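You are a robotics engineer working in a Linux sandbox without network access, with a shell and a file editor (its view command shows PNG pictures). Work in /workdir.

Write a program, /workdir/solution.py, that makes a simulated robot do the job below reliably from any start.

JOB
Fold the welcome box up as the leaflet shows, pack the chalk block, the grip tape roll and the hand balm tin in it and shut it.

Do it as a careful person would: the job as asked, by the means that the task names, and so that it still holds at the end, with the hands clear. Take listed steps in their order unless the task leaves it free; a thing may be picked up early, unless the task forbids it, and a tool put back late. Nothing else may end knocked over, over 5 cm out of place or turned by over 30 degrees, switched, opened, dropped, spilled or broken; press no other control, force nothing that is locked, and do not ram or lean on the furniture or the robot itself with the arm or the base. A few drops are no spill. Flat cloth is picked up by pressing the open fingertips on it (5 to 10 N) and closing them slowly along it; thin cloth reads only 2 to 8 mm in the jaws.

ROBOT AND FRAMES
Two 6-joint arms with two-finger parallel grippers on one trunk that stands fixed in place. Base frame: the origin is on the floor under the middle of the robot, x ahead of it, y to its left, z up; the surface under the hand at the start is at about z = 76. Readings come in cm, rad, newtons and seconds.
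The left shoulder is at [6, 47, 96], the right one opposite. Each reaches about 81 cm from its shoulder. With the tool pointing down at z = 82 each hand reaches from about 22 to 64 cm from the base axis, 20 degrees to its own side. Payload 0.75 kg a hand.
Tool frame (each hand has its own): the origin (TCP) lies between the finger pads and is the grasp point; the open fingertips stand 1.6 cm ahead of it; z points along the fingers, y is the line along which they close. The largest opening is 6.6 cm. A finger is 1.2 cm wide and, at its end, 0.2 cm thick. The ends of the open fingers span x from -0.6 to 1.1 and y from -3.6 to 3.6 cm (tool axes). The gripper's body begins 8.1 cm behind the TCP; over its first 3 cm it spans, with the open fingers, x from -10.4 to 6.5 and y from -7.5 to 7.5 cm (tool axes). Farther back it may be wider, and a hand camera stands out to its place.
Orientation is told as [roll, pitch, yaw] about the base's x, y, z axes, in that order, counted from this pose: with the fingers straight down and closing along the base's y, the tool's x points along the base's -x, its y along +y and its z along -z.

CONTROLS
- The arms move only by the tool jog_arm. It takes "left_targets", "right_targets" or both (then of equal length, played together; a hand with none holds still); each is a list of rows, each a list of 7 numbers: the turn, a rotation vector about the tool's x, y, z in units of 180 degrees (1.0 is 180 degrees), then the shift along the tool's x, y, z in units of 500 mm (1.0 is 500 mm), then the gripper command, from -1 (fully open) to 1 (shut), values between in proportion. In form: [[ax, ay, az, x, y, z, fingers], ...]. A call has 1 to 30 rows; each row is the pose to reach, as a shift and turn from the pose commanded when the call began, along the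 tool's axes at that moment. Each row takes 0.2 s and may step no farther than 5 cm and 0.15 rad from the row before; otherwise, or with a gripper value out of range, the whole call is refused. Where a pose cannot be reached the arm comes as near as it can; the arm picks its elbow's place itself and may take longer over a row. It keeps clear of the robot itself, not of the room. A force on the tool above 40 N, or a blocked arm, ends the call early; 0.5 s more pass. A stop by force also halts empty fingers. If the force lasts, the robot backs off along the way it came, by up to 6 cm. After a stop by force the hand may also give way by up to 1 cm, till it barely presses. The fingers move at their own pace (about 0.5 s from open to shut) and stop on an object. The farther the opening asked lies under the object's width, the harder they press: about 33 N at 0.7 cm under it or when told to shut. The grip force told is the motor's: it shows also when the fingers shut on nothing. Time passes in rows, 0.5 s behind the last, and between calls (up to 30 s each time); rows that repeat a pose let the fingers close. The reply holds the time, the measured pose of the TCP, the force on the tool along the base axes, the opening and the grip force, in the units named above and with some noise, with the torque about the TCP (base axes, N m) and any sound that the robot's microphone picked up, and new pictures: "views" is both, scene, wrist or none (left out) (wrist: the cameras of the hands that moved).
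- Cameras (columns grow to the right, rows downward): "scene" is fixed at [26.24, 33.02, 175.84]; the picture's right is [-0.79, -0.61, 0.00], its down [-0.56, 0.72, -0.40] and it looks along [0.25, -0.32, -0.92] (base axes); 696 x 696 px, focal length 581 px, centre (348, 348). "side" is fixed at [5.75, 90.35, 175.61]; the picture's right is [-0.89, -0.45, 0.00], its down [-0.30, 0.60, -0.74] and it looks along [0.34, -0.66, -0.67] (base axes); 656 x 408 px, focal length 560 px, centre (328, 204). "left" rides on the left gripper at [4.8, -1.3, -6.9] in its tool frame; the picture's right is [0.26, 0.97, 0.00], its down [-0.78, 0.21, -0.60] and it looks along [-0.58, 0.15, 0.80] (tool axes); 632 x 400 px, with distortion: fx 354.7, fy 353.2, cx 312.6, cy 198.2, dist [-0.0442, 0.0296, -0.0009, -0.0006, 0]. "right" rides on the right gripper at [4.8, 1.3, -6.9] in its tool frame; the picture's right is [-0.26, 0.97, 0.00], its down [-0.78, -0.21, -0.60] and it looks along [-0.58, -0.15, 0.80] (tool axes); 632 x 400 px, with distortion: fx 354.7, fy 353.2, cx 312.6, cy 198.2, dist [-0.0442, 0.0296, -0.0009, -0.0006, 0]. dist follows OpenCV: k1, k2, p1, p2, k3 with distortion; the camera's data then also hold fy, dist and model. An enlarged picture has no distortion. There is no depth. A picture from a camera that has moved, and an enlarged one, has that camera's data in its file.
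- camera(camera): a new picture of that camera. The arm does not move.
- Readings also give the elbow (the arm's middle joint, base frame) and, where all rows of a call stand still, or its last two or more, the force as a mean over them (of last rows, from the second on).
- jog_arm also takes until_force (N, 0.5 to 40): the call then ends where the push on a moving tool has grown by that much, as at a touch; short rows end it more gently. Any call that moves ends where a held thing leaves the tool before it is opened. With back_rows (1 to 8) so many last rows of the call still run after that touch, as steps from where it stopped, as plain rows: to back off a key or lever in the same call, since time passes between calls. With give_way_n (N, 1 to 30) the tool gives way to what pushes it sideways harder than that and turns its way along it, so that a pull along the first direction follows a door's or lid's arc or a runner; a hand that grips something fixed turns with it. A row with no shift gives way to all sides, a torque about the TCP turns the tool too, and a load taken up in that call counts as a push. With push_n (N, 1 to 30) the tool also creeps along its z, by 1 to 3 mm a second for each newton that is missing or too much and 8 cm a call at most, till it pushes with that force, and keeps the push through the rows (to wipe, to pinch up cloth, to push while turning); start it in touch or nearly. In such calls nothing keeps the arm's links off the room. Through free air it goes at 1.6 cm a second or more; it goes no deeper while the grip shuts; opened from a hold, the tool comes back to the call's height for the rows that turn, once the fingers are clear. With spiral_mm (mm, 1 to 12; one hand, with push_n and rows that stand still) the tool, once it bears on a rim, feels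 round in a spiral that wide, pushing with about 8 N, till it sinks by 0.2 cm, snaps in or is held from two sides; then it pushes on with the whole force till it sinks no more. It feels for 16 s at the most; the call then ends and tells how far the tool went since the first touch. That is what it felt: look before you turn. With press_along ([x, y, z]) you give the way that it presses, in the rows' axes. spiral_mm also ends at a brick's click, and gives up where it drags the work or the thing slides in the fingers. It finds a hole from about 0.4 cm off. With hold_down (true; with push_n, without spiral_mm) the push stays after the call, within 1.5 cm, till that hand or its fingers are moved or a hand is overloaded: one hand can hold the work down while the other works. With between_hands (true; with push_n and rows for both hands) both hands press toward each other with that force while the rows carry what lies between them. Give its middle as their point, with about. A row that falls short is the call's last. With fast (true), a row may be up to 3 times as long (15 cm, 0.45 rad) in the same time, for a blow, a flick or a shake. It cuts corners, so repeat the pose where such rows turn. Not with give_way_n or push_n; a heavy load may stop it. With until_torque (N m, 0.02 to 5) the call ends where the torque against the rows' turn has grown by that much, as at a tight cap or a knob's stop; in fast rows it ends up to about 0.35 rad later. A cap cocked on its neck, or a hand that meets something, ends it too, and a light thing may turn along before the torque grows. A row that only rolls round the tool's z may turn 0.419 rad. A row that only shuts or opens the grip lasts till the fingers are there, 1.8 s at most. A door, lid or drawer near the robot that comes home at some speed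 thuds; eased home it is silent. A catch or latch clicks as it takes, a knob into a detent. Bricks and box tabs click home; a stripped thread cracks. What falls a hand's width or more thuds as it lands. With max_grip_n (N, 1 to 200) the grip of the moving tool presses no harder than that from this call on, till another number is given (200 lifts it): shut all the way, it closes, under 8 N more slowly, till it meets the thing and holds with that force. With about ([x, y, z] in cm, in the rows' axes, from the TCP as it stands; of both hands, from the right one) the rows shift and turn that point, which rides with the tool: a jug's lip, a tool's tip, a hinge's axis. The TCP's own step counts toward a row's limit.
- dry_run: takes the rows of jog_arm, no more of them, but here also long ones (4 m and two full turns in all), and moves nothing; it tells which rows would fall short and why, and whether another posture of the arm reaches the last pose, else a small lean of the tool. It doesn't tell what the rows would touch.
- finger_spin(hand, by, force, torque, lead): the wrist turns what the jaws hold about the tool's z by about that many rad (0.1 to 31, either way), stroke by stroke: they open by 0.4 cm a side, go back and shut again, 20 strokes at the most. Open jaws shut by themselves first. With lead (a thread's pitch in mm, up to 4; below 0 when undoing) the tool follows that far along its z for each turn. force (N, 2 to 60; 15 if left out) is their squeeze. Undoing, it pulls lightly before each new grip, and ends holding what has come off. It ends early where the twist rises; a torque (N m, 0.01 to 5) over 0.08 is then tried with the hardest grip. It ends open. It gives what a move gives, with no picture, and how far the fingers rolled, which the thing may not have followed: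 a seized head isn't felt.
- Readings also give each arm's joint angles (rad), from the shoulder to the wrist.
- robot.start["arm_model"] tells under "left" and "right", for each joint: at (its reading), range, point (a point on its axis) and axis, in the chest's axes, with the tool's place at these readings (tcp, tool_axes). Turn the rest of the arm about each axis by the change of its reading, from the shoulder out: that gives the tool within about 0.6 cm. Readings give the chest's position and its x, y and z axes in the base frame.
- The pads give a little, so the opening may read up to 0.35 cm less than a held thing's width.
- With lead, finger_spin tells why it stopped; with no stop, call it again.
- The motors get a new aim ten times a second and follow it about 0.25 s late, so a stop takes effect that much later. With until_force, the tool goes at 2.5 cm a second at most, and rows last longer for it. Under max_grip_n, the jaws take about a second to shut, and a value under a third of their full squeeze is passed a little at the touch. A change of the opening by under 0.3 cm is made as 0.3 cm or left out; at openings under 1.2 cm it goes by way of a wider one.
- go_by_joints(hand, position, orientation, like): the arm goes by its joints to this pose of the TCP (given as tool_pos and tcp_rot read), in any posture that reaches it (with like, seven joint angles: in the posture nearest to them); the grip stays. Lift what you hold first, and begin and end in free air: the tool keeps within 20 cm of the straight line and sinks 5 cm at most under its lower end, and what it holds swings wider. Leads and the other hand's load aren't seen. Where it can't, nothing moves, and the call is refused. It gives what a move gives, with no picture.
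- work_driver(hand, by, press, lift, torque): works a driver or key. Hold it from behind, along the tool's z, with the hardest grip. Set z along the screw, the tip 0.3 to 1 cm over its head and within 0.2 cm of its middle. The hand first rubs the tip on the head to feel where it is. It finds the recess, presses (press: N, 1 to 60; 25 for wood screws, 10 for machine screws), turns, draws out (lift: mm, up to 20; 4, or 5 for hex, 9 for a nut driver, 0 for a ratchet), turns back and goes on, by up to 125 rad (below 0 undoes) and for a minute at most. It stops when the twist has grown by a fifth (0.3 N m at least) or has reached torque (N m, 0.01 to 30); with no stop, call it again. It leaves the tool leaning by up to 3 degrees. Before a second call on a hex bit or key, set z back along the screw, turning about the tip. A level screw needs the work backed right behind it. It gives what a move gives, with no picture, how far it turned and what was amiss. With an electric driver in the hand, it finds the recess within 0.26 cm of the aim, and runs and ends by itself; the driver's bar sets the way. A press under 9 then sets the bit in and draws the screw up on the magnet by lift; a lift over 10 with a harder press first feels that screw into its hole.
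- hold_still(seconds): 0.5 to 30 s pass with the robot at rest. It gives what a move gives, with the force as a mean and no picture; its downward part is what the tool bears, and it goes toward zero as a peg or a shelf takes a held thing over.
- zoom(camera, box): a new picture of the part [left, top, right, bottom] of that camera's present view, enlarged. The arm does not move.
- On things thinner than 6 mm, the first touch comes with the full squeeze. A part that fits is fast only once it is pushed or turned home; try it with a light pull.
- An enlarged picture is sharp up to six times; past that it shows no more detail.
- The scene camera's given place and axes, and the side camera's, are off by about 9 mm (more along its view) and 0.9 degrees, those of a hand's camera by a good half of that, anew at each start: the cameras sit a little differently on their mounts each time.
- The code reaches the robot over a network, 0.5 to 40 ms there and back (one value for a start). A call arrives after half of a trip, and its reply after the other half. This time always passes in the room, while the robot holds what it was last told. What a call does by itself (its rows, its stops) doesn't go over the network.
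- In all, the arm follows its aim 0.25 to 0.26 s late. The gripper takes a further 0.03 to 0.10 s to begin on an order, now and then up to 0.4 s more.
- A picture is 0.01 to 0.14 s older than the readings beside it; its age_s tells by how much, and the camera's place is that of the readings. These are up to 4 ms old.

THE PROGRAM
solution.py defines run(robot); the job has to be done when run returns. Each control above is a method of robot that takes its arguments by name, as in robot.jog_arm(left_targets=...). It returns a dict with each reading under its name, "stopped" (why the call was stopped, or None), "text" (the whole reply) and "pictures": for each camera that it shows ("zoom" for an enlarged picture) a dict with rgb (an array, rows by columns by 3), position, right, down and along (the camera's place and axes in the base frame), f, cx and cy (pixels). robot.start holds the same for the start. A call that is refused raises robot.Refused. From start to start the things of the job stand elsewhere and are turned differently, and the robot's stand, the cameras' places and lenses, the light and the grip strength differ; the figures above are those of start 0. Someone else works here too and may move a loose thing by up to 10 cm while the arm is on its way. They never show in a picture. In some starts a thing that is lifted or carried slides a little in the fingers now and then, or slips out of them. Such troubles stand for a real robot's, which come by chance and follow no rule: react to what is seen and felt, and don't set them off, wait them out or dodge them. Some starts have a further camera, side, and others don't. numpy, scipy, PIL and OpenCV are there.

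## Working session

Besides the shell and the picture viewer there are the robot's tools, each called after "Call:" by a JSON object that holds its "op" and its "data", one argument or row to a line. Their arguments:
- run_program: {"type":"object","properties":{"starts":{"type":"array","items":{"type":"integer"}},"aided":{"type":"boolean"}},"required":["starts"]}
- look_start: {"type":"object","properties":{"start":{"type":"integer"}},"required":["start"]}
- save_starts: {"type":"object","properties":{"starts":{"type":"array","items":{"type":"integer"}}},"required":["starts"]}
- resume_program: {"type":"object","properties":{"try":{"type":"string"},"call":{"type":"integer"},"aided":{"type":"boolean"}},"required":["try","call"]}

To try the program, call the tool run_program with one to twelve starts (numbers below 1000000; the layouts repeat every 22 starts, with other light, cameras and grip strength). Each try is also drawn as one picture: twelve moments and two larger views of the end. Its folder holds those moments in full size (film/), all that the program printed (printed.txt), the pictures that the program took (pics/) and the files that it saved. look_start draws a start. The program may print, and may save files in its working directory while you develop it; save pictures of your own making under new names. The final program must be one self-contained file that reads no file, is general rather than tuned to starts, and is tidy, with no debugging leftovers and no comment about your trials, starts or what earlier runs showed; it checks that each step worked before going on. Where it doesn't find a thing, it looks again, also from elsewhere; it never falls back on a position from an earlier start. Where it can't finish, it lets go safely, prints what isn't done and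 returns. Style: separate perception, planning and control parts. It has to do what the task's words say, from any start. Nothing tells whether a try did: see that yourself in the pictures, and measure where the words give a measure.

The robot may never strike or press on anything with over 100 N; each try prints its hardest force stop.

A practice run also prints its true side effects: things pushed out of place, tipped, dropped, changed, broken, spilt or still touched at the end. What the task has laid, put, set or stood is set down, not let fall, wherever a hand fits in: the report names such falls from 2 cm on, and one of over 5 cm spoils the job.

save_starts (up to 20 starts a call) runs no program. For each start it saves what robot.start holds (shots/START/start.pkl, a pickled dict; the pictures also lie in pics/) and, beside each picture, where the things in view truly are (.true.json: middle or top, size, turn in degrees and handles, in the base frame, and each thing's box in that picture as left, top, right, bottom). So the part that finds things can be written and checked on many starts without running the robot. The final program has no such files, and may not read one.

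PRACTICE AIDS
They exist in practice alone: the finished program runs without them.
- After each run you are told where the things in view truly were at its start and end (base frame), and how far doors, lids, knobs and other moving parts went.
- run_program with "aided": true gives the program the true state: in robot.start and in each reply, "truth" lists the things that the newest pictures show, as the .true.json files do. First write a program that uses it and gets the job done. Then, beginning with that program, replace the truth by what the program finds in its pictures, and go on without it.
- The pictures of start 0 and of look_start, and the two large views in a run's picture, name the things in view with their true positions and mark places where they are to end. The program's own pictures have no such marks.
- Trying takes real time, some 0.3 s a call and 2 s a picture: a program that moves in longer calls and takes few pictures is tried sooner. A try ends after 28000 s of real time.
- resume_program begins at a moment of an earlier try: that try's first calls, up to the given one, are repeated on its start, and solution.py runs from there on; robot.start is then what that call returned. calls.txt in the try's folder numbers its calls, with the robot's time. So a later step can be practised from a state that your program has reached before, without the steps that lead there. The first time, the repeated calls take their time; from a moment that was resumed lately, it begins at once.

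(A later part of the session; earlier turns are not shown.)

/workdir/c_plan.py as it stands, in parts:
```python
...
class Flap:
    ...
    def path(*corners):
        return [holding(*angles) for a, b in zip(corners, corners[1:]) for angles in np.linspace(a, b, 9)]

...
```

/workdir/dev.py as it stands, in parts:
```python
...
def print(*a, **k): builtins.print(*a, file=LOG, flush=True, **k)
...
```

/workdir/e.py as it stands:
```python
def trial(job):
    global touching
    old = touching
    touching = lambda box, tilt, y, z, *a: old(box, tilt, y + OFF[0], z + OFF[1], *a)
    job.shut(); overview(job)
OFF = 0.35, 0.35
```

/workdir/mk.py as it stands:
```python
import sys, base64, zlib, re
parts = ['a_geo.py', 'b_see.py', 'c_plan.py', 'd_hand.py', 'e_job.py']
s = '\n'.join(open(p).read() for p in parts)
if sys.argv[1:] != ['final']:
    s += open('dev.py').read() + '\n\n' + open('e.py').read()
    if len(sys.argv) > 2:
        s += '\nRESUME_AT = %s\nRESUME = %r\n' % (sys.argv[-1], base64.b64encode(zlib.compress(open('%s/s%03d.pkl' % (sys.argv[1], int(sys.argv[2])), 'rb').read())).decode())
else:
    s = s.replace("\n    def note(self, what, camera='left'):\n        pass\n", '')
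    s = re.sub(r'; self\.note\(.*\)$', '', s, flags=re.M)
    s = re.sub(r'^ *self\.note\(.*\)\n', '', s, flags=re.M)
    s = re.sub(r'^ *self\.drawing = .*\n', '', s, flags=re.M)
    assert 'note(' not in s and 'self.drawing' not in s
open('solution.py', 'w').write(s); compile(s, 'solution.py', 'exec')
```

View /workdir/v/m.png

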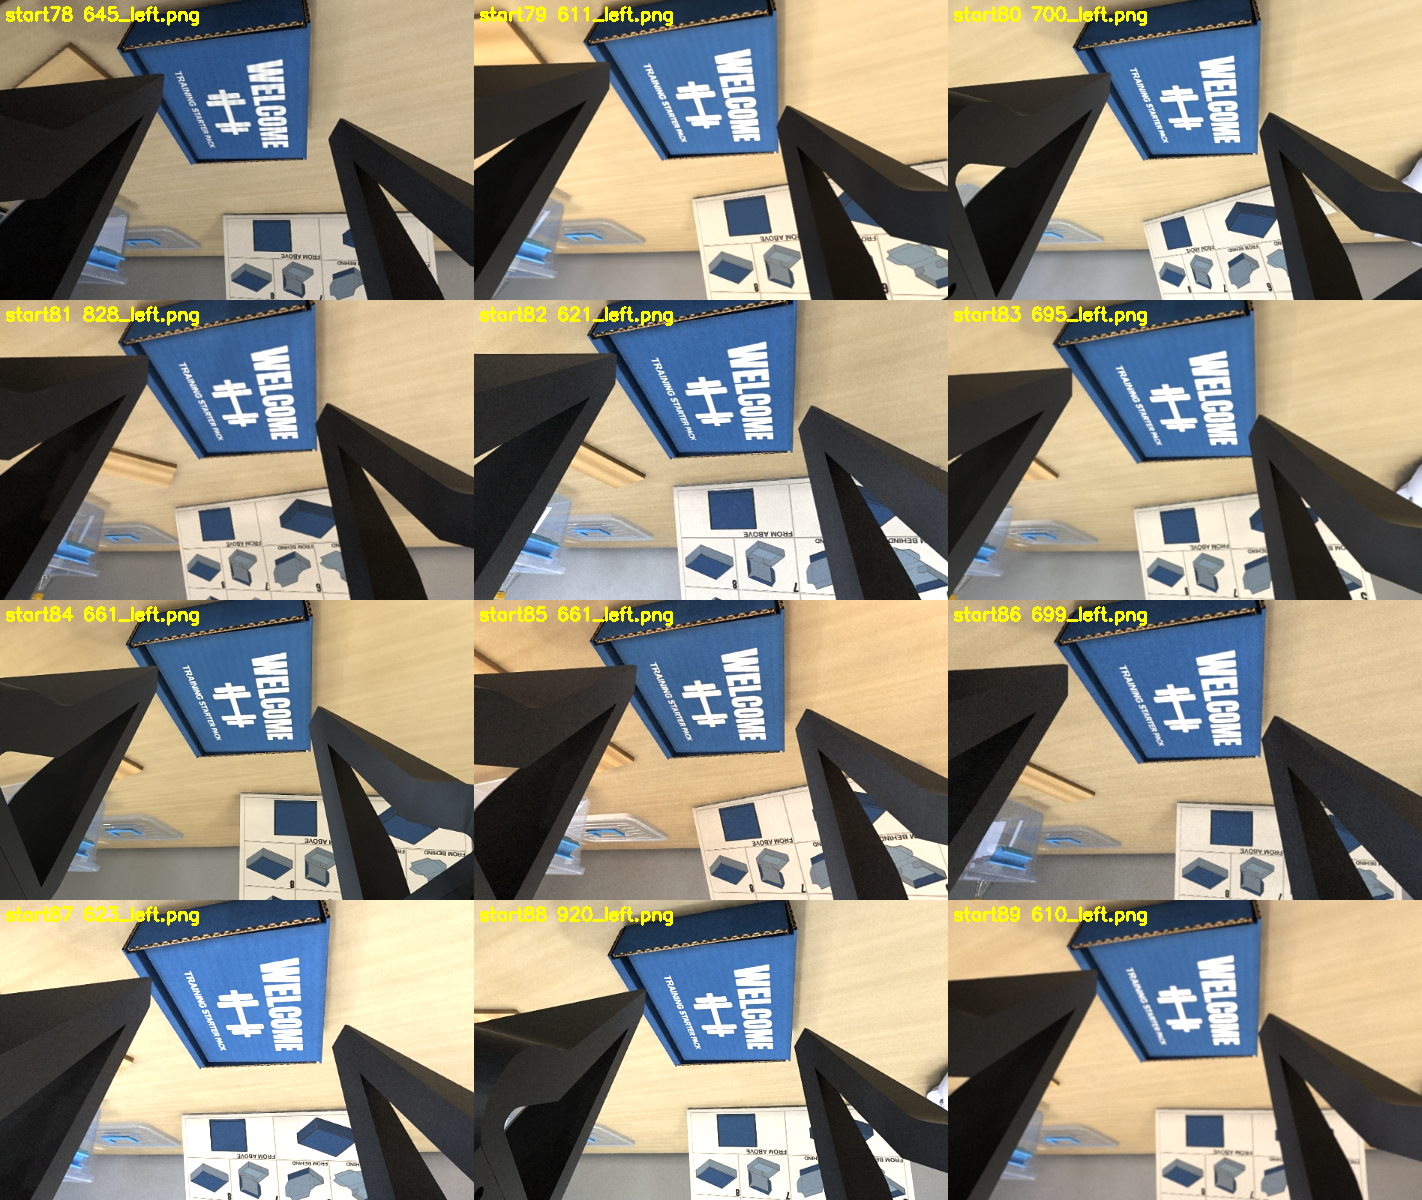

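```bash
cd /workdir && python3 - <<'EOF'
import glob, cv2, numpy as np, os
def tile(p, label, crop=None, size=(474,300)):
    im=cv2.imread(p)
    if crop: im=im[crop[1]:crop[3],crop[0]:crop[2]]
    im=cv2.resize(im,size, interpolation=cv2.INTER_CUBIC)
    im=np.clip(im.astype(float)*1.3,0,255).astype('u1')
    cv2.putText(im,label,(5,20),0,0.6,(0,255,255),2); return im
def grid(tiles,n,out):
    while len(tiles)%n: tiles.append(np.zeros_like(tiles[0]))
    cv2.imwrite(out,np.vstack([np.hstack(tiles[i:i+n]) for i in range(0,len(tiles),n)]))
T=[];E=[]
for d in sorted(glob.glob('runs/088_start*'), key=lambda s:int(s.split('start')[1])):
    ps=sorted(glob.glob(d+'/pics/*.png'), key=lambda p:int(os.path.basename(p).split('_')[0]))
    # last left picture before the last right picture (= before shutting)
    k=max(i for i,p in enumerate(ps) if 'right' in p)
    j=max(i for i,p in enumerate(ps[:k]) if 'left' in p)
    T.append(tile(ps[j], d.split('_')[-1]+' '+os.path.basename(ps[j])))
    E.append(tile(sorted(glob.glob(d+'/film/*.png'))[-1], d.split('_')[-1], size=(350,350)))
grid(T,3,'v/m.png'); grid(E,4,'v/m2.png')
EOF
```

```text
(no output)
```

View /workdir/v/m.png

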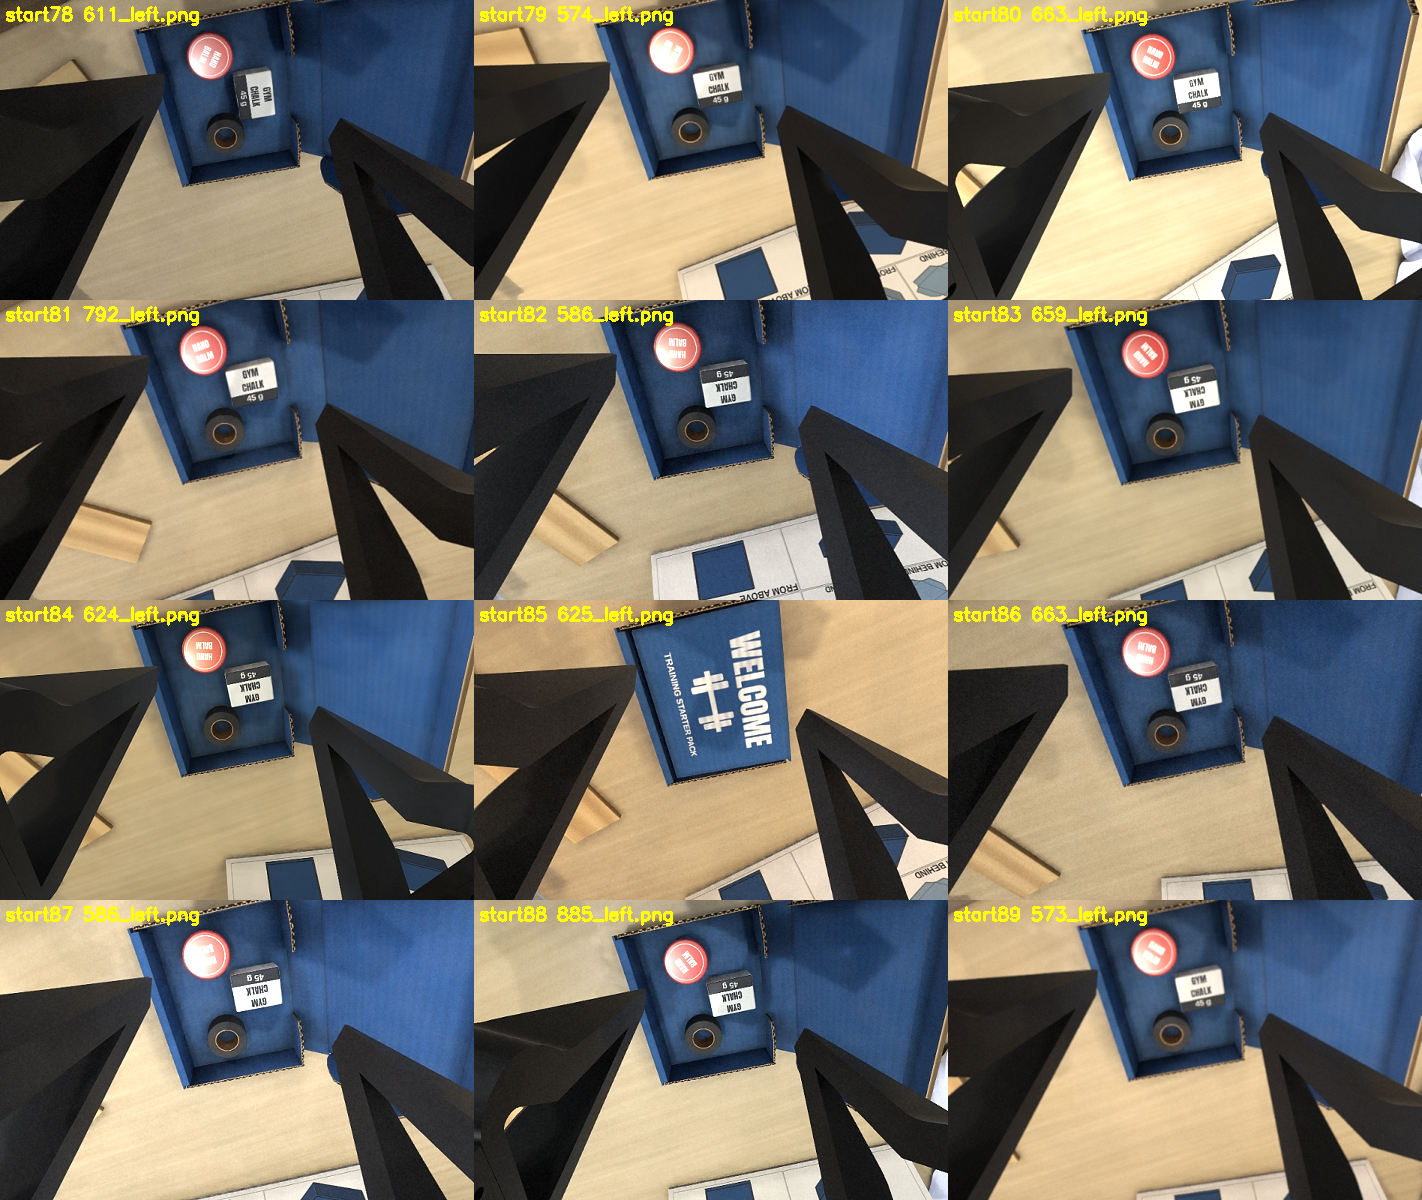

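View /workdir/v/m2.png

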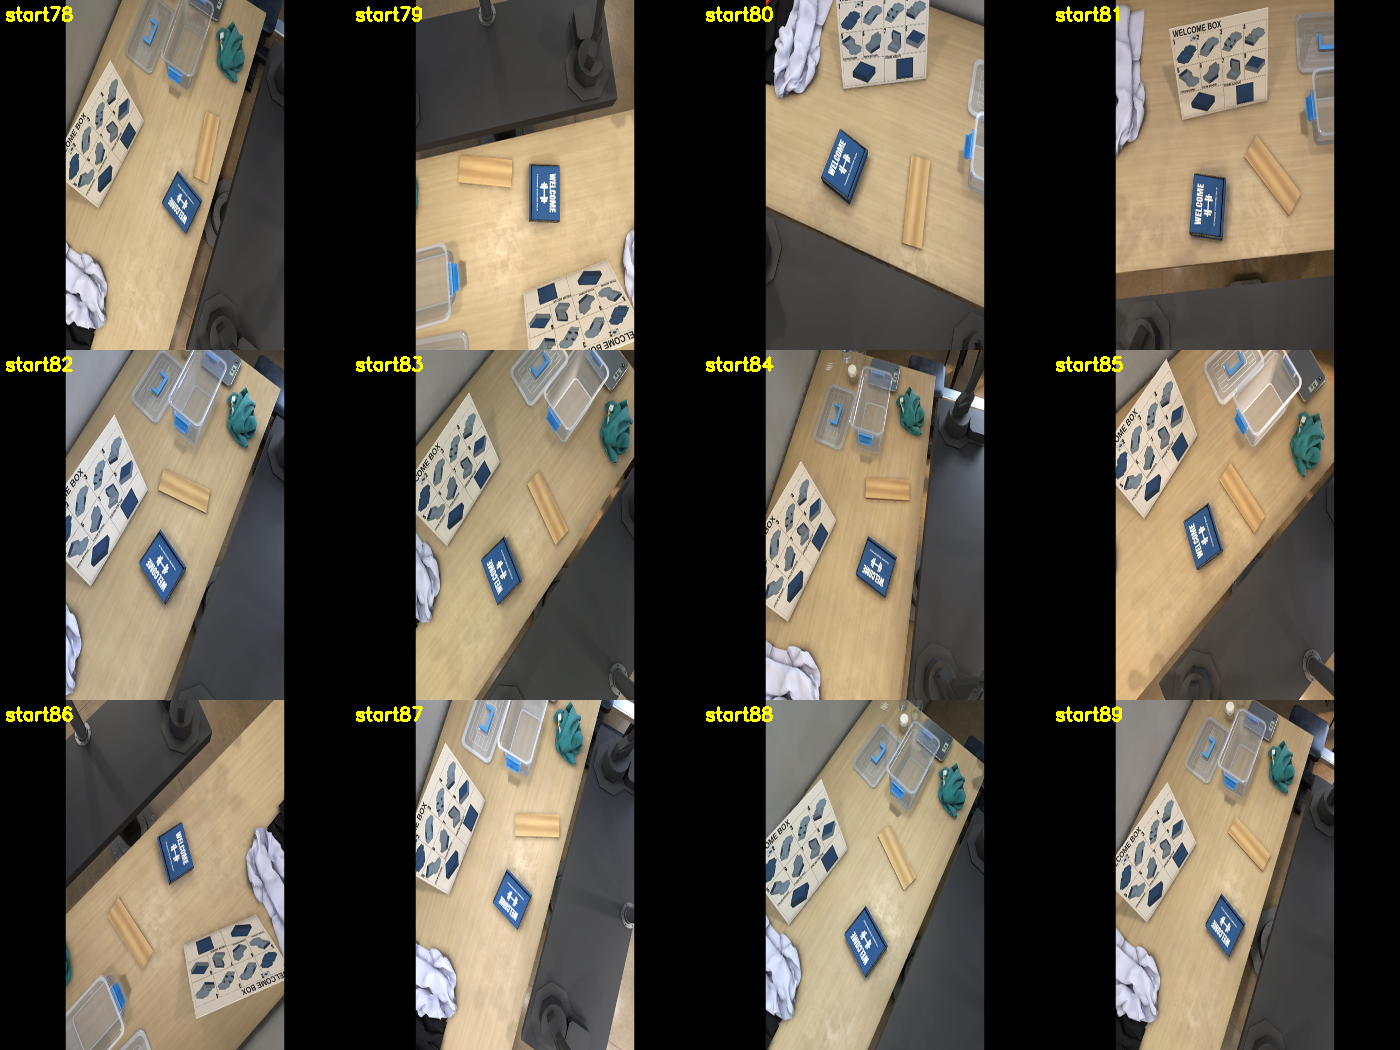

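```bash
cd /workdir && head -5 runs/088_start88/calls.txt | cut -c1-200; grep -c . runs/088_start88/calls.txt; grep -v "s jog_arm$\|s camera$\|s go_by_joints$\|s hold_still$" runs/088_start88/calls.txt | head -20 | cut -c1-200; cat > sheet.py <<'EOF'
import glob, cv2, numpy as np, os, sys
d=sys.argv[1]; lo=int(sys.argv[2]) if len(sys.argv)>2 else 0; hi=int(sys.argv[3]) if len(sys.argv)>3 else 9999; w=int(sys.argv[4]) if len(sys.argv)>4 else 200
ps=[p for p in sorted(glob.glob('runs/%s/pics/*.png'%d), key=lambda p:int(os.path.basename(p).split('_')[0])) if lo<=int(os.path.basename(p).split('_')[0])<=hi]
T=[]
for p in ps:
    im=cv2.resize(cv2.imread(p),(w,w*400//632), interpolation=cv2.INTER_AREA); im=np.clip(im*1.3,0,255).astype('u1')
    cv2.putText(im,os.path.basename(p)[:5],(2,12),0,0.45,(0,255,255),1); T.append(im)
n=1600//w
while len(T)%n: T.append(np.zeros_like(T[0]))
cv2.imwrite('v/m.png',np.vstack([np.hstack(T[i:i+n]) for i in range(0,len(T),n)])); print(len(ps))
EOF
python3 sheet.py 088_start88
```

```text
1 3.0 s go_by_joints
2 5.7 s go_by_joints
3 5.7 s camera
4 12.6 s jog_arm
5 12.6 s camera
857
123
```

View /workdir/v/m.png

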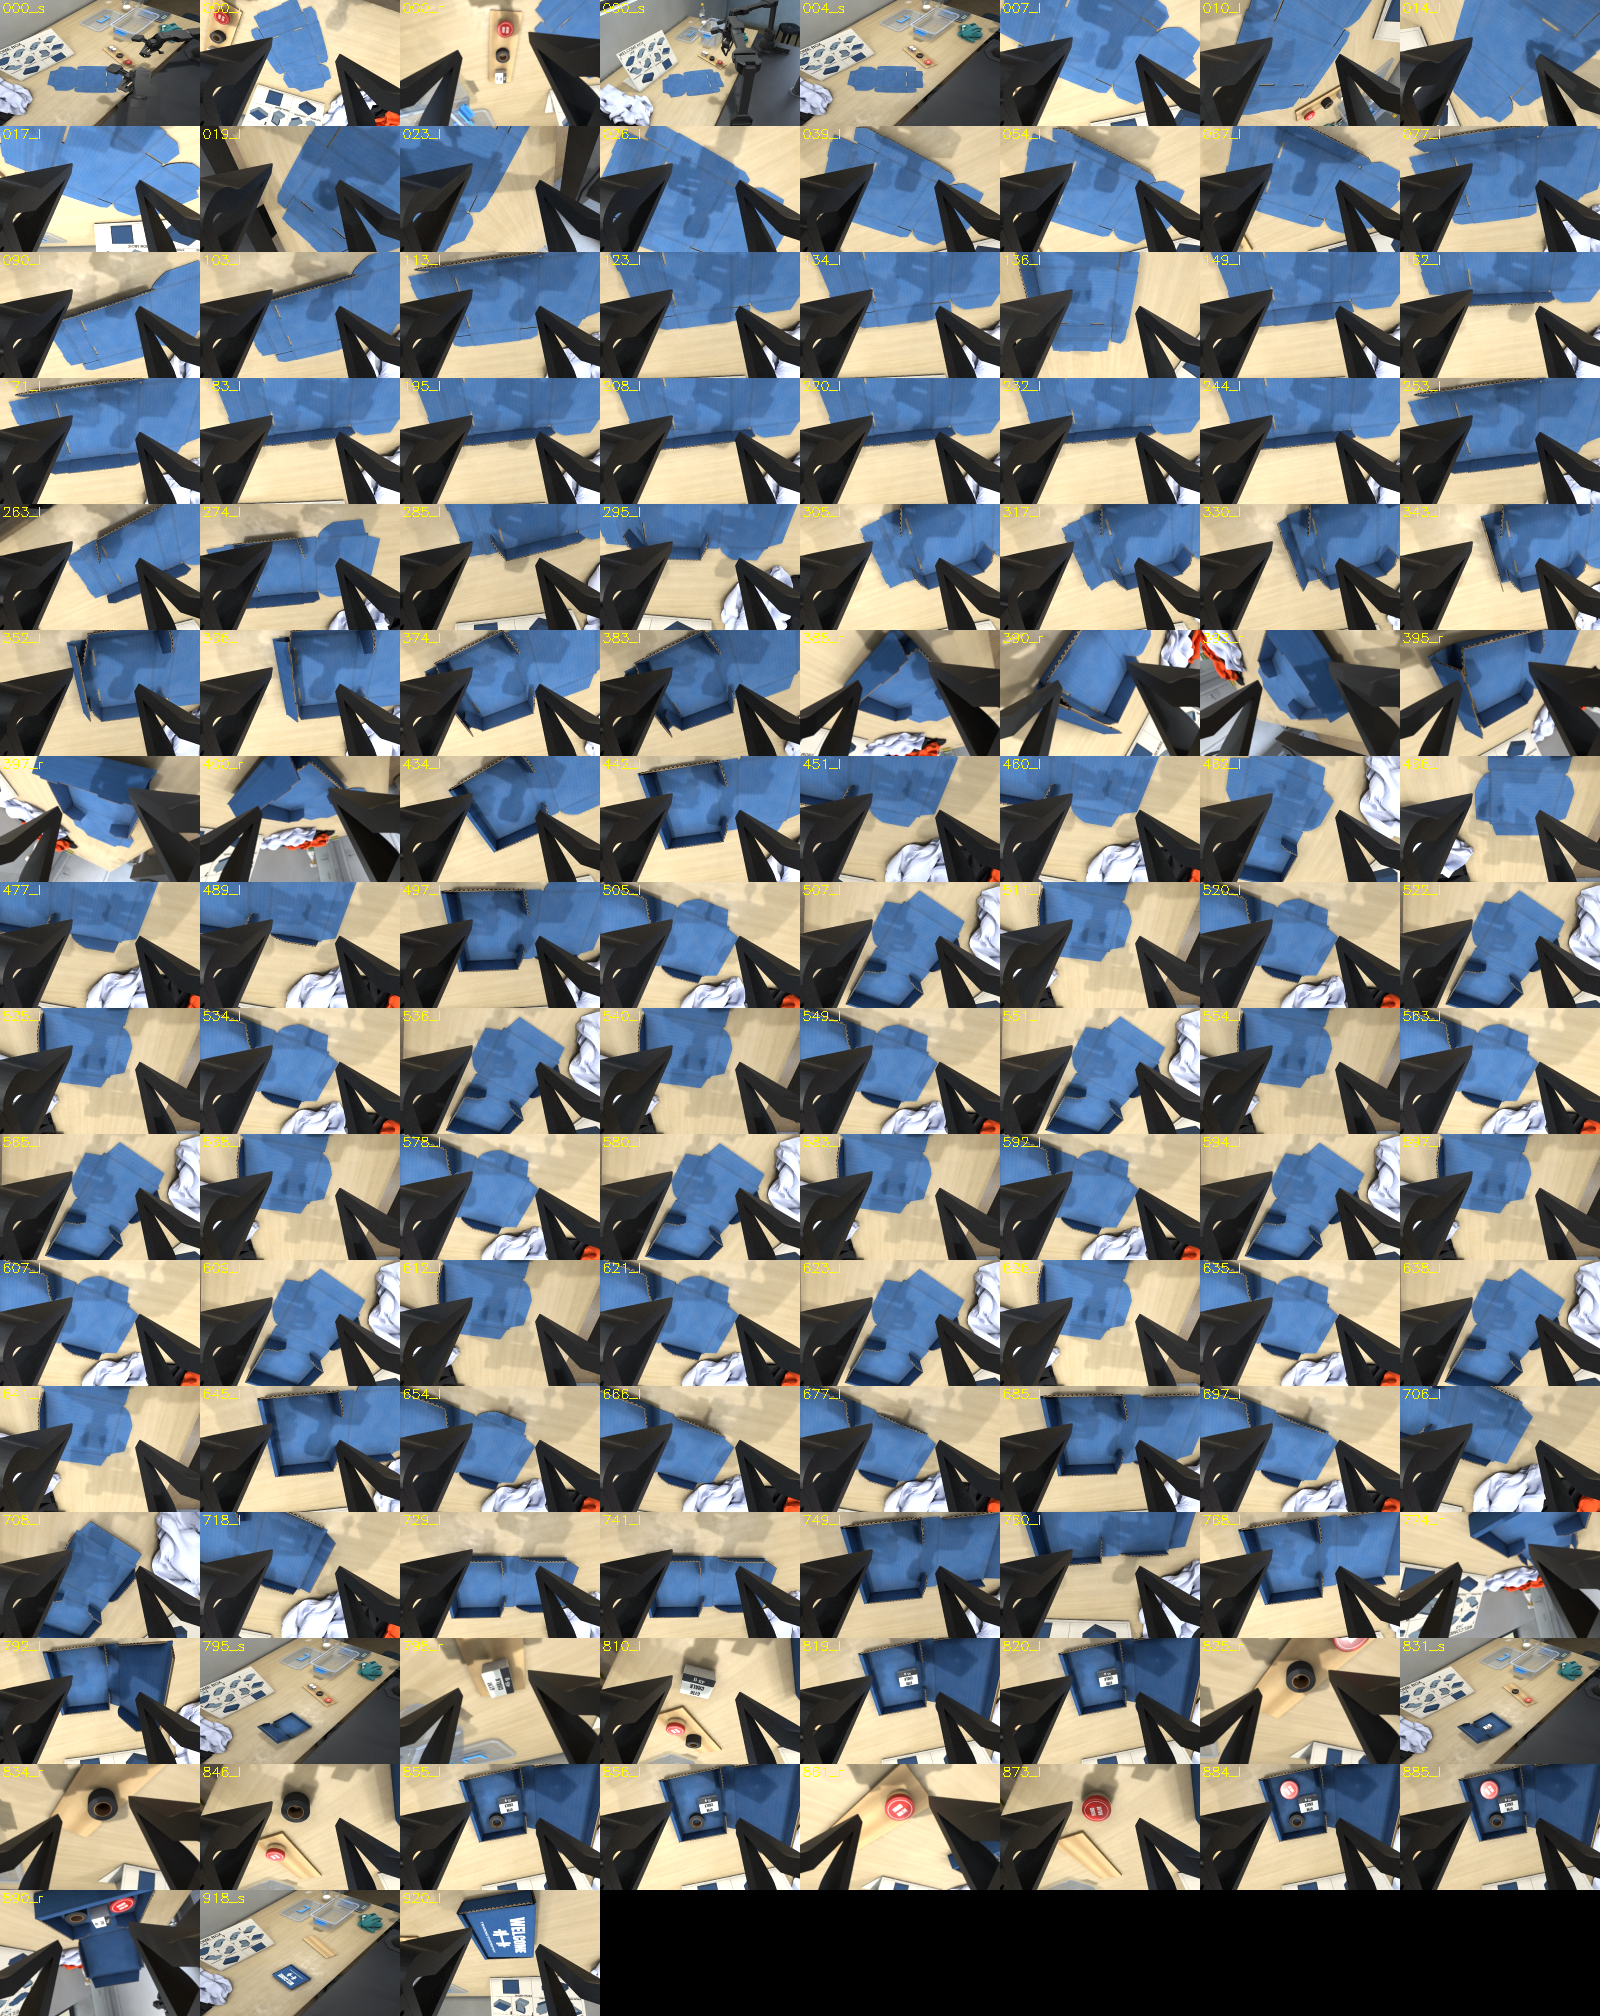

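```bash
cd /workdir && python3 sheet.py 088_start81 0 999 160; cat fin.sh c.sh
```

```text
108
#!/bin/bash
# fin.sh RUN : one line a start
for d in runs/$1_start*; do L=$d/log.txt; echo "${d#runs/} $(grep STAGE $L | awk '{printf "%s ", $4}')| F$(grep -c FAIL $L) T$(grep -c TROUBLE $L) S$(grep -c 'limit at' $L) tucks $(grep -c 'note lid 62' $L) rolls $(grep -c 'note held' $L) clicks $(grep -o click $L | wc -l) | $(grep ' see ' $L | tail -1 | grep -o 'back=[0-9?]*\|lid=[0-9?]*\|flap=[0-9?]*\|| true' | tr '\n' ' ')$(grep -h 'Stopped\|Error' $L | cut -c1-80)"; done
#!/bin/bash
# c.sh RUN_START [from-pattern] : compact log
sed -n "/${2:-.}/,\$p" runs/$1/log.txt | sed 's/ front=89 top=88 inner=92 / /; s/[lr]s=[0-9]* \?//g; s/[lr][fb]e=[0-9]* \?//g; s/[lr]w=[0-9?]* \?//g; s/front=[0-9]* \?//' | grep -v "${X:-zzz}" | cut -c1-${W:-140} | head -${N:-40}
```

View /workdir/v/m.png

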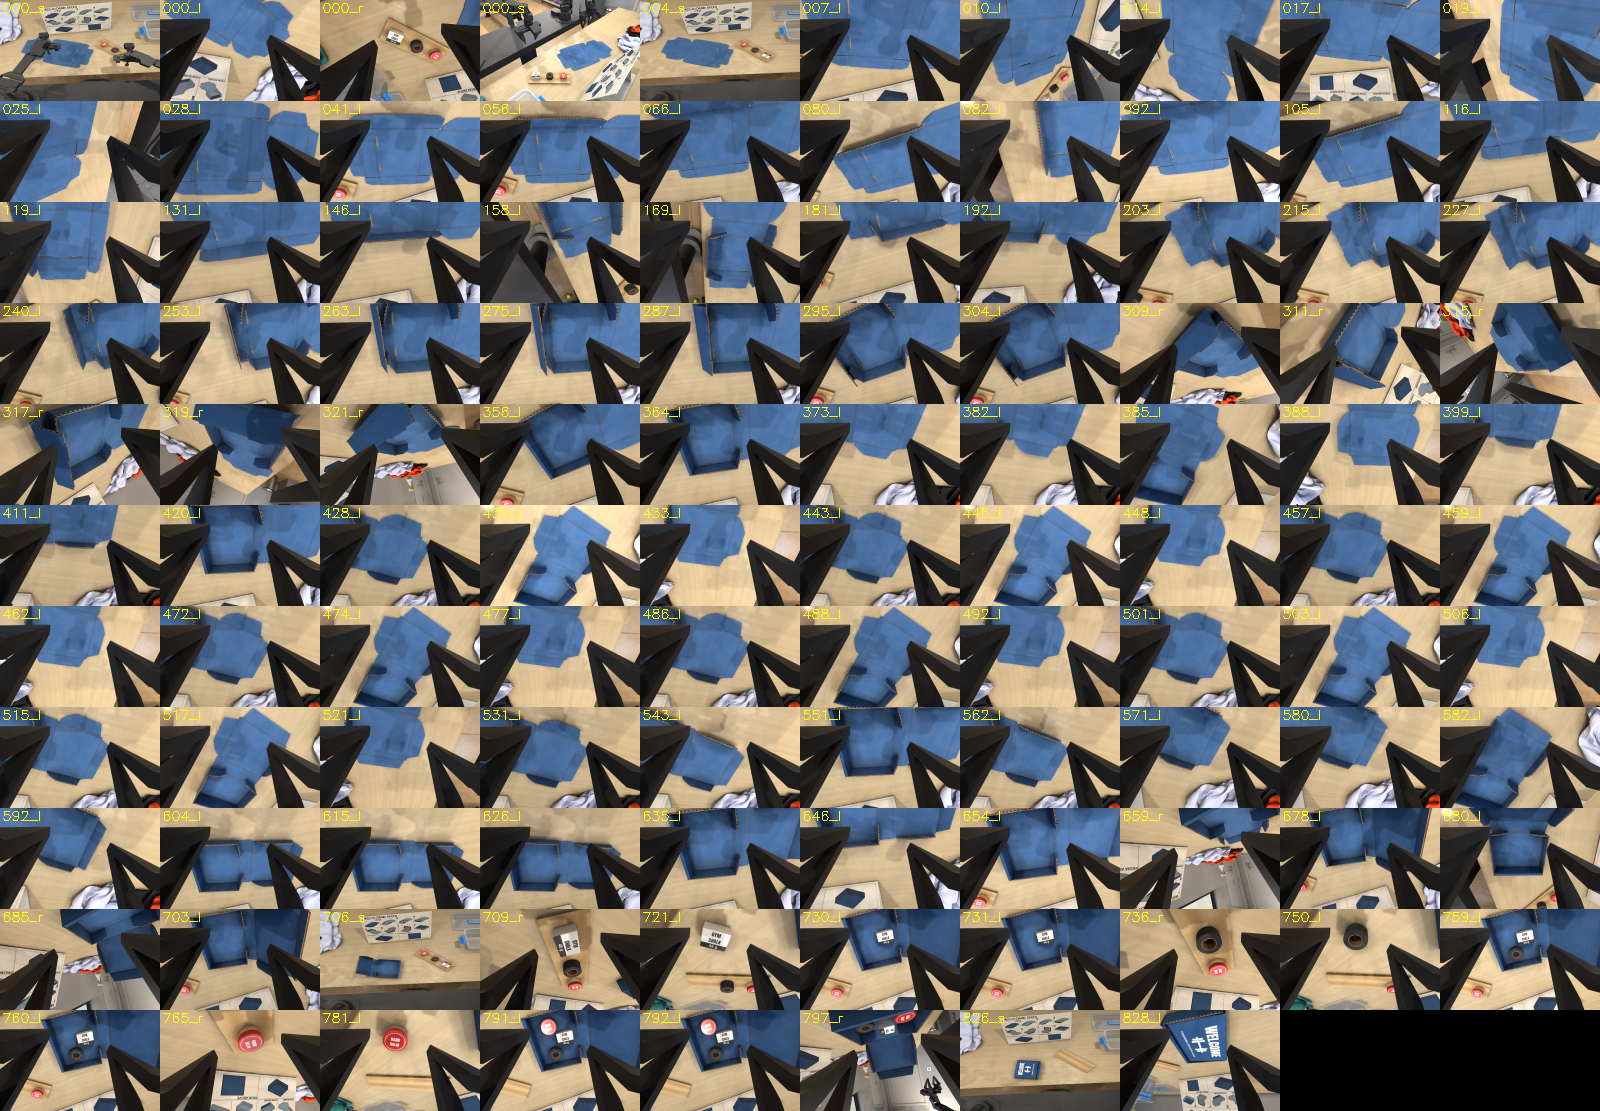

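```bash
cd /workdir; echo "def trial(job): whole(job); overview(job)" > e.py; python3 mk.py
```

```text
(no output)
```

Call:
{"op": "run_program", "data": {
  "starts": [81,85,88,90,91,92,93,94,95,96,97,98],
  "aided": true
}}

```text
start 81: the program ran to its end; ended at 2040 s after 876 calls; force stops 11, the hardest at 40 N; side effects: none; picture: runs/089_start81/film.png
truly, at the start (base frame, cm): welcome box middle [48.0, 20.6, 76.1], turned -19.0 degrees; chalk block middle [42.1, -17.3, 78.3], turned 49.0 degrees; welcome box inside top [48.0, 20.8, 76.3], turned -19.0 degrees; grip tape roll middle [48.5, -10.9, 78.1], turned 45.0 degrees; hand balm tin middle [54.9, -4.6, 78.1], turned 45.0 degrees; welcome box back wall middle [51.1, 29.4, 76.1], turned to -0.0 degrees (shut 90.0, open 0.0); welcome box left back ear middle [40.9, 33.0, 76.1], turned to 0.0 degrees (shut 90.0, open 0.0); welcome box left side middle [37.8, 24.2, 76.1], turned to 0.0 degrees (shut 90.0, open 0.0); welcome box lid middle [54.0, 37.7, 76.1], turned to -0.0 degrees (shut 90.0, open 0.0); welcome box left lid wing middle [44.9, 41.3, 76.1], turned to 0.0 degrees (shut 90.0, open 0.0); welcome box right back ear middle [61.3, 25.8, 76.1], turned to 0.0 degrees (shut 90.0, open 0.0); goods board middle [48.5, -10.9, 76.4], turned 45.0 degrees; welcome box front wall middle [44.9, 11.8, 76.1], turned to -0.0 degrees (shut 90.0, open 0.0); welcome box right side middle [58.2, 17.0, 76.1], turned to 0.0 degrees (shut 90.0, open 0.0); welcome box left front ear middle [34.6, 15.2, 76.1], turned to -0.0 degrees (shut 90.0, open 0.0); welcome box wall top middle [44.0, 9.5, 76.1], turned to 0.0 degrees (shut 90.0, open 0.0)
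truly, at the end (base frame, cm): welcome box middle [41.0, 20.1, 76.1], turned -12.0 degrees; chalk block middle [41.5, 23.2, 77.7], turned 79.0 degrees; welcome box inside top [41.1, 20.2, 76.3], turned -12.0 degrees; grip tape roll middle [45.1, 18.1, 77.5], turned 83.0 degrees; hand balm tin middle [35.9, 20.1, 77.5], turned 83.0 degrees; teal t-shirt middle [39.8, -58.6, 79.0], its own corners (two of the hem, then the upper outer ends) [[32.1, -56.5, 76.2], [38.7, -61.4, 76.5], [38.6, -67.1, 76.1], [34.3, -49.6, 76.1]], the middle of its top edge [49.7, -61.0, 76.9], 18% lying open
truly, parts that move: welcome box back wall turns from 90 (shut) to 0 (open) degrees: -0 at the start, -0.8 to 90.6 on the way, 87.2 at the end; welcome box left back ear turns from 90 (shut) to 0 (open) degrees: 0 at the start, -16.5 to 139.4 on the way, 89.4 at the end; welcome box left side turns from 90 (shut) to 0 (open) degrees: 0 at the start, 0 to 141.8 on the way, 89.6 at the end; welcome box lid turns from 90 (shut) to 0 (open) degrees: -0 at the start, -1 to 95.4 on the way, 95.4 at the end; welcome box left lid wing turns from 90 (shut) to 0 (open) degrees: 0 at the start, 0 to 150.1 on the way, 87.5 at the end; welcome box right back ear turns from 90 (shut) to 0 (open) degrees: 0 at the start, -1.6 to 144.1 on the way, 89.4 at the end; welcome box front wall turns from 90 (shut) to 0 (open) degrees: -0 at the start, -0.4 to 89.8 on the way, 89.3 at the end; welcome box right side turns from 90 (shut) to 0 (open) degrees: 0 at the start, 0 to 135 on the way, 89.6 at the end

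start 85: the program ran to its end; ended at 1542 s after 659 calls; force stops 1, the hardest at 40 N; side effects: none; picture: runs/089_start85/film.png
truly, at the start (base frame, cm): welcome box middle [41.3, 20.6, 76.1], turned 33.0 degrees; chalk block middle [31.5, -7.4, 78.3], turned 12.0 degrees; welcome box inside top [41.2, 20.7, 76.3], turned 33.0 degrees; grip tape roll middle [40.4, -6.1, 78.1], turned 8.0 degrees; hand balm tin middle [49.3, -4.7, 78.1], turned 8.0 degrees; welcome box back wall middle [36.2, 28.4, 76.1], turned to -0.0 degrees (shut 90.0, open 0.0); welcome box right side middle [50.4, 26.4, 76.1], turned to 0.0 degrees (shut 90.0, open 0.0); welcome box right back ear middle [45.3, 34.2, 76.1], turned to 0.0 degrees (shut 90.0, open 0.0); welcome box front wall middle [46.4, 12.7, 76.1], turned to -0.0 degrees (shut 90.0, open 0.0); welcome box right front ear middle [55.5, 18.4, 76.1], turned to -0.0 degrees (shut 90.0, open 0.0); welcome box lid middle [31.5, 35.8, 76.1], turned to -0.0 degrees (shut 90.0, open 0.0); welcome box left side middle [32.2, 14.7, 76.1], turned to 0.0 degrees (shut 90.0, open 0.0); welcome box right lid wing middle [39.6, 41.4, 76.1], turned to 0.0 degrees (shut 90.0, open 0.0); welcome box wall top middle [47.7, 10.6, 76.1], turned to 0.0 degrees (shut 90.0, open 0.0); welcome box left back ear middle [27.2, 22.5, 76.1], turned to 0.0 degrees (shut 90.0, open 0.0); welcome box inner wall middle [49.0, 8.6, 76.1], turned to 0.0 degrees (shut 90.0, open 0.0)
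truly, at the end (base frame, cm): welcome box middle [41.5, 19.5, 76.2], turned -12.0 degrees; chalk block middle [42.1, 22.4, 77.7], turned 78.0 degrees; welcome box inside top [41.6, 19.6, 76.3], turned -12.0 degrees; grip tape roll middle [45.5, 17.4, 77.6], turned 54.0 degrees; hand balm tin middle [36.9, 19.2, 77.5], turned 47.0 degrees; kitchen scale tare button middle [49.4, -71.5, 77.9], slid to -0.0 (shut 0.0, open 0.2); teal t-shirt middle [34.8, -48.5, 79.0], its own corners (two of the hem, then the upper outer ends) [[27.1, -46.5, 76.2], [33.7, -51.4, 76.5], [33.6, -57.1, 76.1], [29.3, -39.6, 76.1]], the middle of its top edge [44.7, -51.0, 76.9], 18% lying open; table box right latch middle [59.3, -52.3, 87.9], turned to 148.0 degrees (shut 0.0, open 150.0); kitchen scale middle [58.0, -66.0, 76.9], turned -90.0 degrees
truly, parts that move: welcome box back wall turns from 90 (shut) to 0 (open) degrees: -0 at the start, -1.4 to 90.6 on the way, 87.2 at the end; welcome box right side turns from 90 (shut) to 0 (open) degrees: 0 at the start, 0 to 137.7 on the way, 89.8 at the end; welcome box right back ear turns from 90 (shut) to 0 (open) degrees: 0 at the start, -6.8 to 148.2 on the way, 89.3 at the end; welcome box front wall turns from 90 (shut) to 0 (open) degrees: -0 at the start, -0.2 to 90.3 on the way, 89.3 at the end; welcome box right front ear turns from 90 (shut) to 0 (open) degrees: -0 at the start, -6.8 to 138.5 on the way, 89.5 at the end; welcome box lid turns from 90 (shut) to 0 (open) degrees: -0 at the start, -0.3 to 95.6 on the way, 95.6 at the end; welcome box left side turns from 90 (shut) to 0 (open) degrees: 0 at the start, 0 to 141.9 on the way, 89.8 at the end; welcome box right lid wing turns from 90 (shut) to 0 (open) degrees: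 0 at the start, 0 to 149.8 on the way, 87.8 at the end

start 88: the program ran to its end; ended at 1534 s after 657 calls; force stops 0; side effects: none; picture: runs/089_start88/film.png
truly, at the start (base frame, cm): welcome box middle [43.4, 12.1, 76.1], turned -54.0 degrees; chalk block middle [54.4, -19.2, 78.3], turned 165.0 degrees; welcome box inside top [43.6, 12.2, 76.3], turned -54.0 degrees; grip tape roll middle [45.9, -16.3, 78.1], turned 161.0 degrees; hand balm tin middle [37.3, -13.4, 78.1], turned 161.0 degrees; goods board middle [45.9, -16.3, 76.4], turned 161.0 degrees; welcome box right front ear middle [42.1, -2.3, 76.1], turned to -0.0 degrees (shut 90.0, open 0.0); welcome box inner wall middle [31.9, 3.6, 76.1], turned to 0.0 degrees (shut 90.0, open 0.0); welcome box wall top middle [33.9, 5.1, 76.1], turned to 0.0 degrees (shut 90.0, open 0.0); welcome box left front ear middle [29.4, 15.1, 76.1], turned to -0.0 degrees (shut 90.0, open 0.0); welcome box front wall middle [35.9, 6.5, 76.1], turned to -0.0 degrees (shut 90.0, open 0.0); table box left latch middle [58.7, -32.7, 87.9], turned to 148.0 degrees (shut 0.0, open 150.0); welcome box left side middle [37.0, 20.8, 76.1], turned to 0.0 degrees (shut 90.0, open 0.0); welcome box right side middle [49.8, 3.3, 76.1], turned to -0.0 degrees (shut 90.0, open 0.0); welcome box left back ear middle [44.5, 26.2, 76.1], turned to 0.0 degrees (shut 90.0, open 0.0); welcome box back wall middle [51.0, 17.6, 76.1], turned to -0.0 degrees (shut 90.0, open 0.0)
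truly, at the end (base frame, cm): welcome box middle [40.4, 19.5, 76.1], turned -12.0 degrees; chalk block middle [40.7, 22.7, 77.7], turned -101.0 degrees; welcome box inside top [40.4, 19.7, 76.3], turned -12.0 degrees; grip tape roll middle [44.4, 17.5, 77.5], turned -157.0 degrees; hand balm tin middle [35.1, 19.5, 77.5], turned -165.0 degrees; teal t-shirt middle [34.8, -63.6, 79.0], its own corners (two of the hem, then the upper outer ends) [[27.1, -61.5, 76.2], [33.7, -66.4, 76.5], [33.6, -72.1, 76.1], [29.3, -54.6, 76.1]], the middle of its top edge [44.7, -66.0, 76.9], 18% lying open; table box right latch middle [59.3, -67.4, 87.9], turned to 148.0 degrees (shut 0.0, open 150.0); kitchen scale tare button middle [49.4, -86.5, 77.9], slid to -0.0 (shut 0.0, open 0.2); kitchen scale middle [58.0, -81.0, 76.9], turned -90.0 degrees
truly, parts that move: welcome box right front ear turns from 90 (shut) to 0 (open) degrees: -0 at the start, -10.3 to 135.5 on the way, 89.5 at the end; welcome box inner wall turns from 90 (shut) to 0 (open) degrees: 0 at the start, -1.3 to 108.6 on the way, 87.1 at the end; welcome box wall top turns from 90 (shut) to 0 (open) degrees: 0 at the start, 0 to 159.3 on the way, 92 at the end; welcome box left front ear turns from 90 (shut) to 0 (open) degrees: -0 at the start, -9.2 to 137.8 on the way, 89.5 at the end; welcome box front wall turns from 90 (shut) to 0 (open) degrees: -0 at the start, -0.3 to 91.6 on the way, 89.3 at the end; table box left latch turns from 0 (shut) to 150 (open) degrees: 148 at the start, 148 to 148 on the way, 148 at the end; welcome box left side turns from 90 (shut) to 0 (open) degrees: 0 at the start, 0 to 140.4 on the way, 89.7 at the end; welcome box right side turns from 90 (shut) to 0 (open) degrees: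 -0 at the start, -0 to 139.2 on the way, 89.7 at the end

start 90: the program ran to its end; ended at 1616 s after 684 calls; force stops 0; side effects: none; picture: runs/089_start90/film.png
truly, at the start (base frame, cm): welcome box middle [50.2, 23.1, 76.1], turned 0.0 degrees; chalk block middle [35.0, -9.4, 78.3], turned 15.0 degrees; welcome box inside top [50.2, 23.3, 76.3], turned 0.0 degrees; grip tape roll middle [43.8, -7.6, 78.1], turned 11.0 degrees; hand balm tin middle [52.6, -5.8, 78.1], turned 11.0 degrees; goods board middle [43.8, -7.6, 76.4], turned 11.0 degrees; table box left latch middle [58.7, -22.7, 87.9], turned to 148.0 degrees (shut 0.0, open 150.0); welcome box left front ear middle [39.4, 13.5, 76.1], turned to -0.0 degrees (shut 90.0, open 0.0); welcome box inner wall middle [50.3, 8.9, 76.1], turned to 0.0 degrees (shut 90.0, open 0.0); welcome box wall top middle [50.2, 11.3, 76.1], turned to 0.0 degrees (shut 90.0, open 0.0); welcome box left side middle [39.3, 23.0, 76.1], turned to 0.0 degrees (shut 90.0, open 0.0); welcome box front wall middle [50.2, 13.8, 76.1], turned to -0.0 degrees (shut 90.0, open 0.0); welcome box left back ear middle [39.3, 32.3, 76.1], turned to 0.0 degrees (shut 90.0, open 0.0); welcome box back wall middle [50.1, 32.4, 76.1], turned to -0.0 degrees (shut 90.0, open 0.0); storage box middle [59.0, -40.0, 84.0], turned -89.0 degrees; welcome box right front ear middle [61.0, 13.7, 76.1], turned to -0.0 degrees (shut 90.0, open 0.0)
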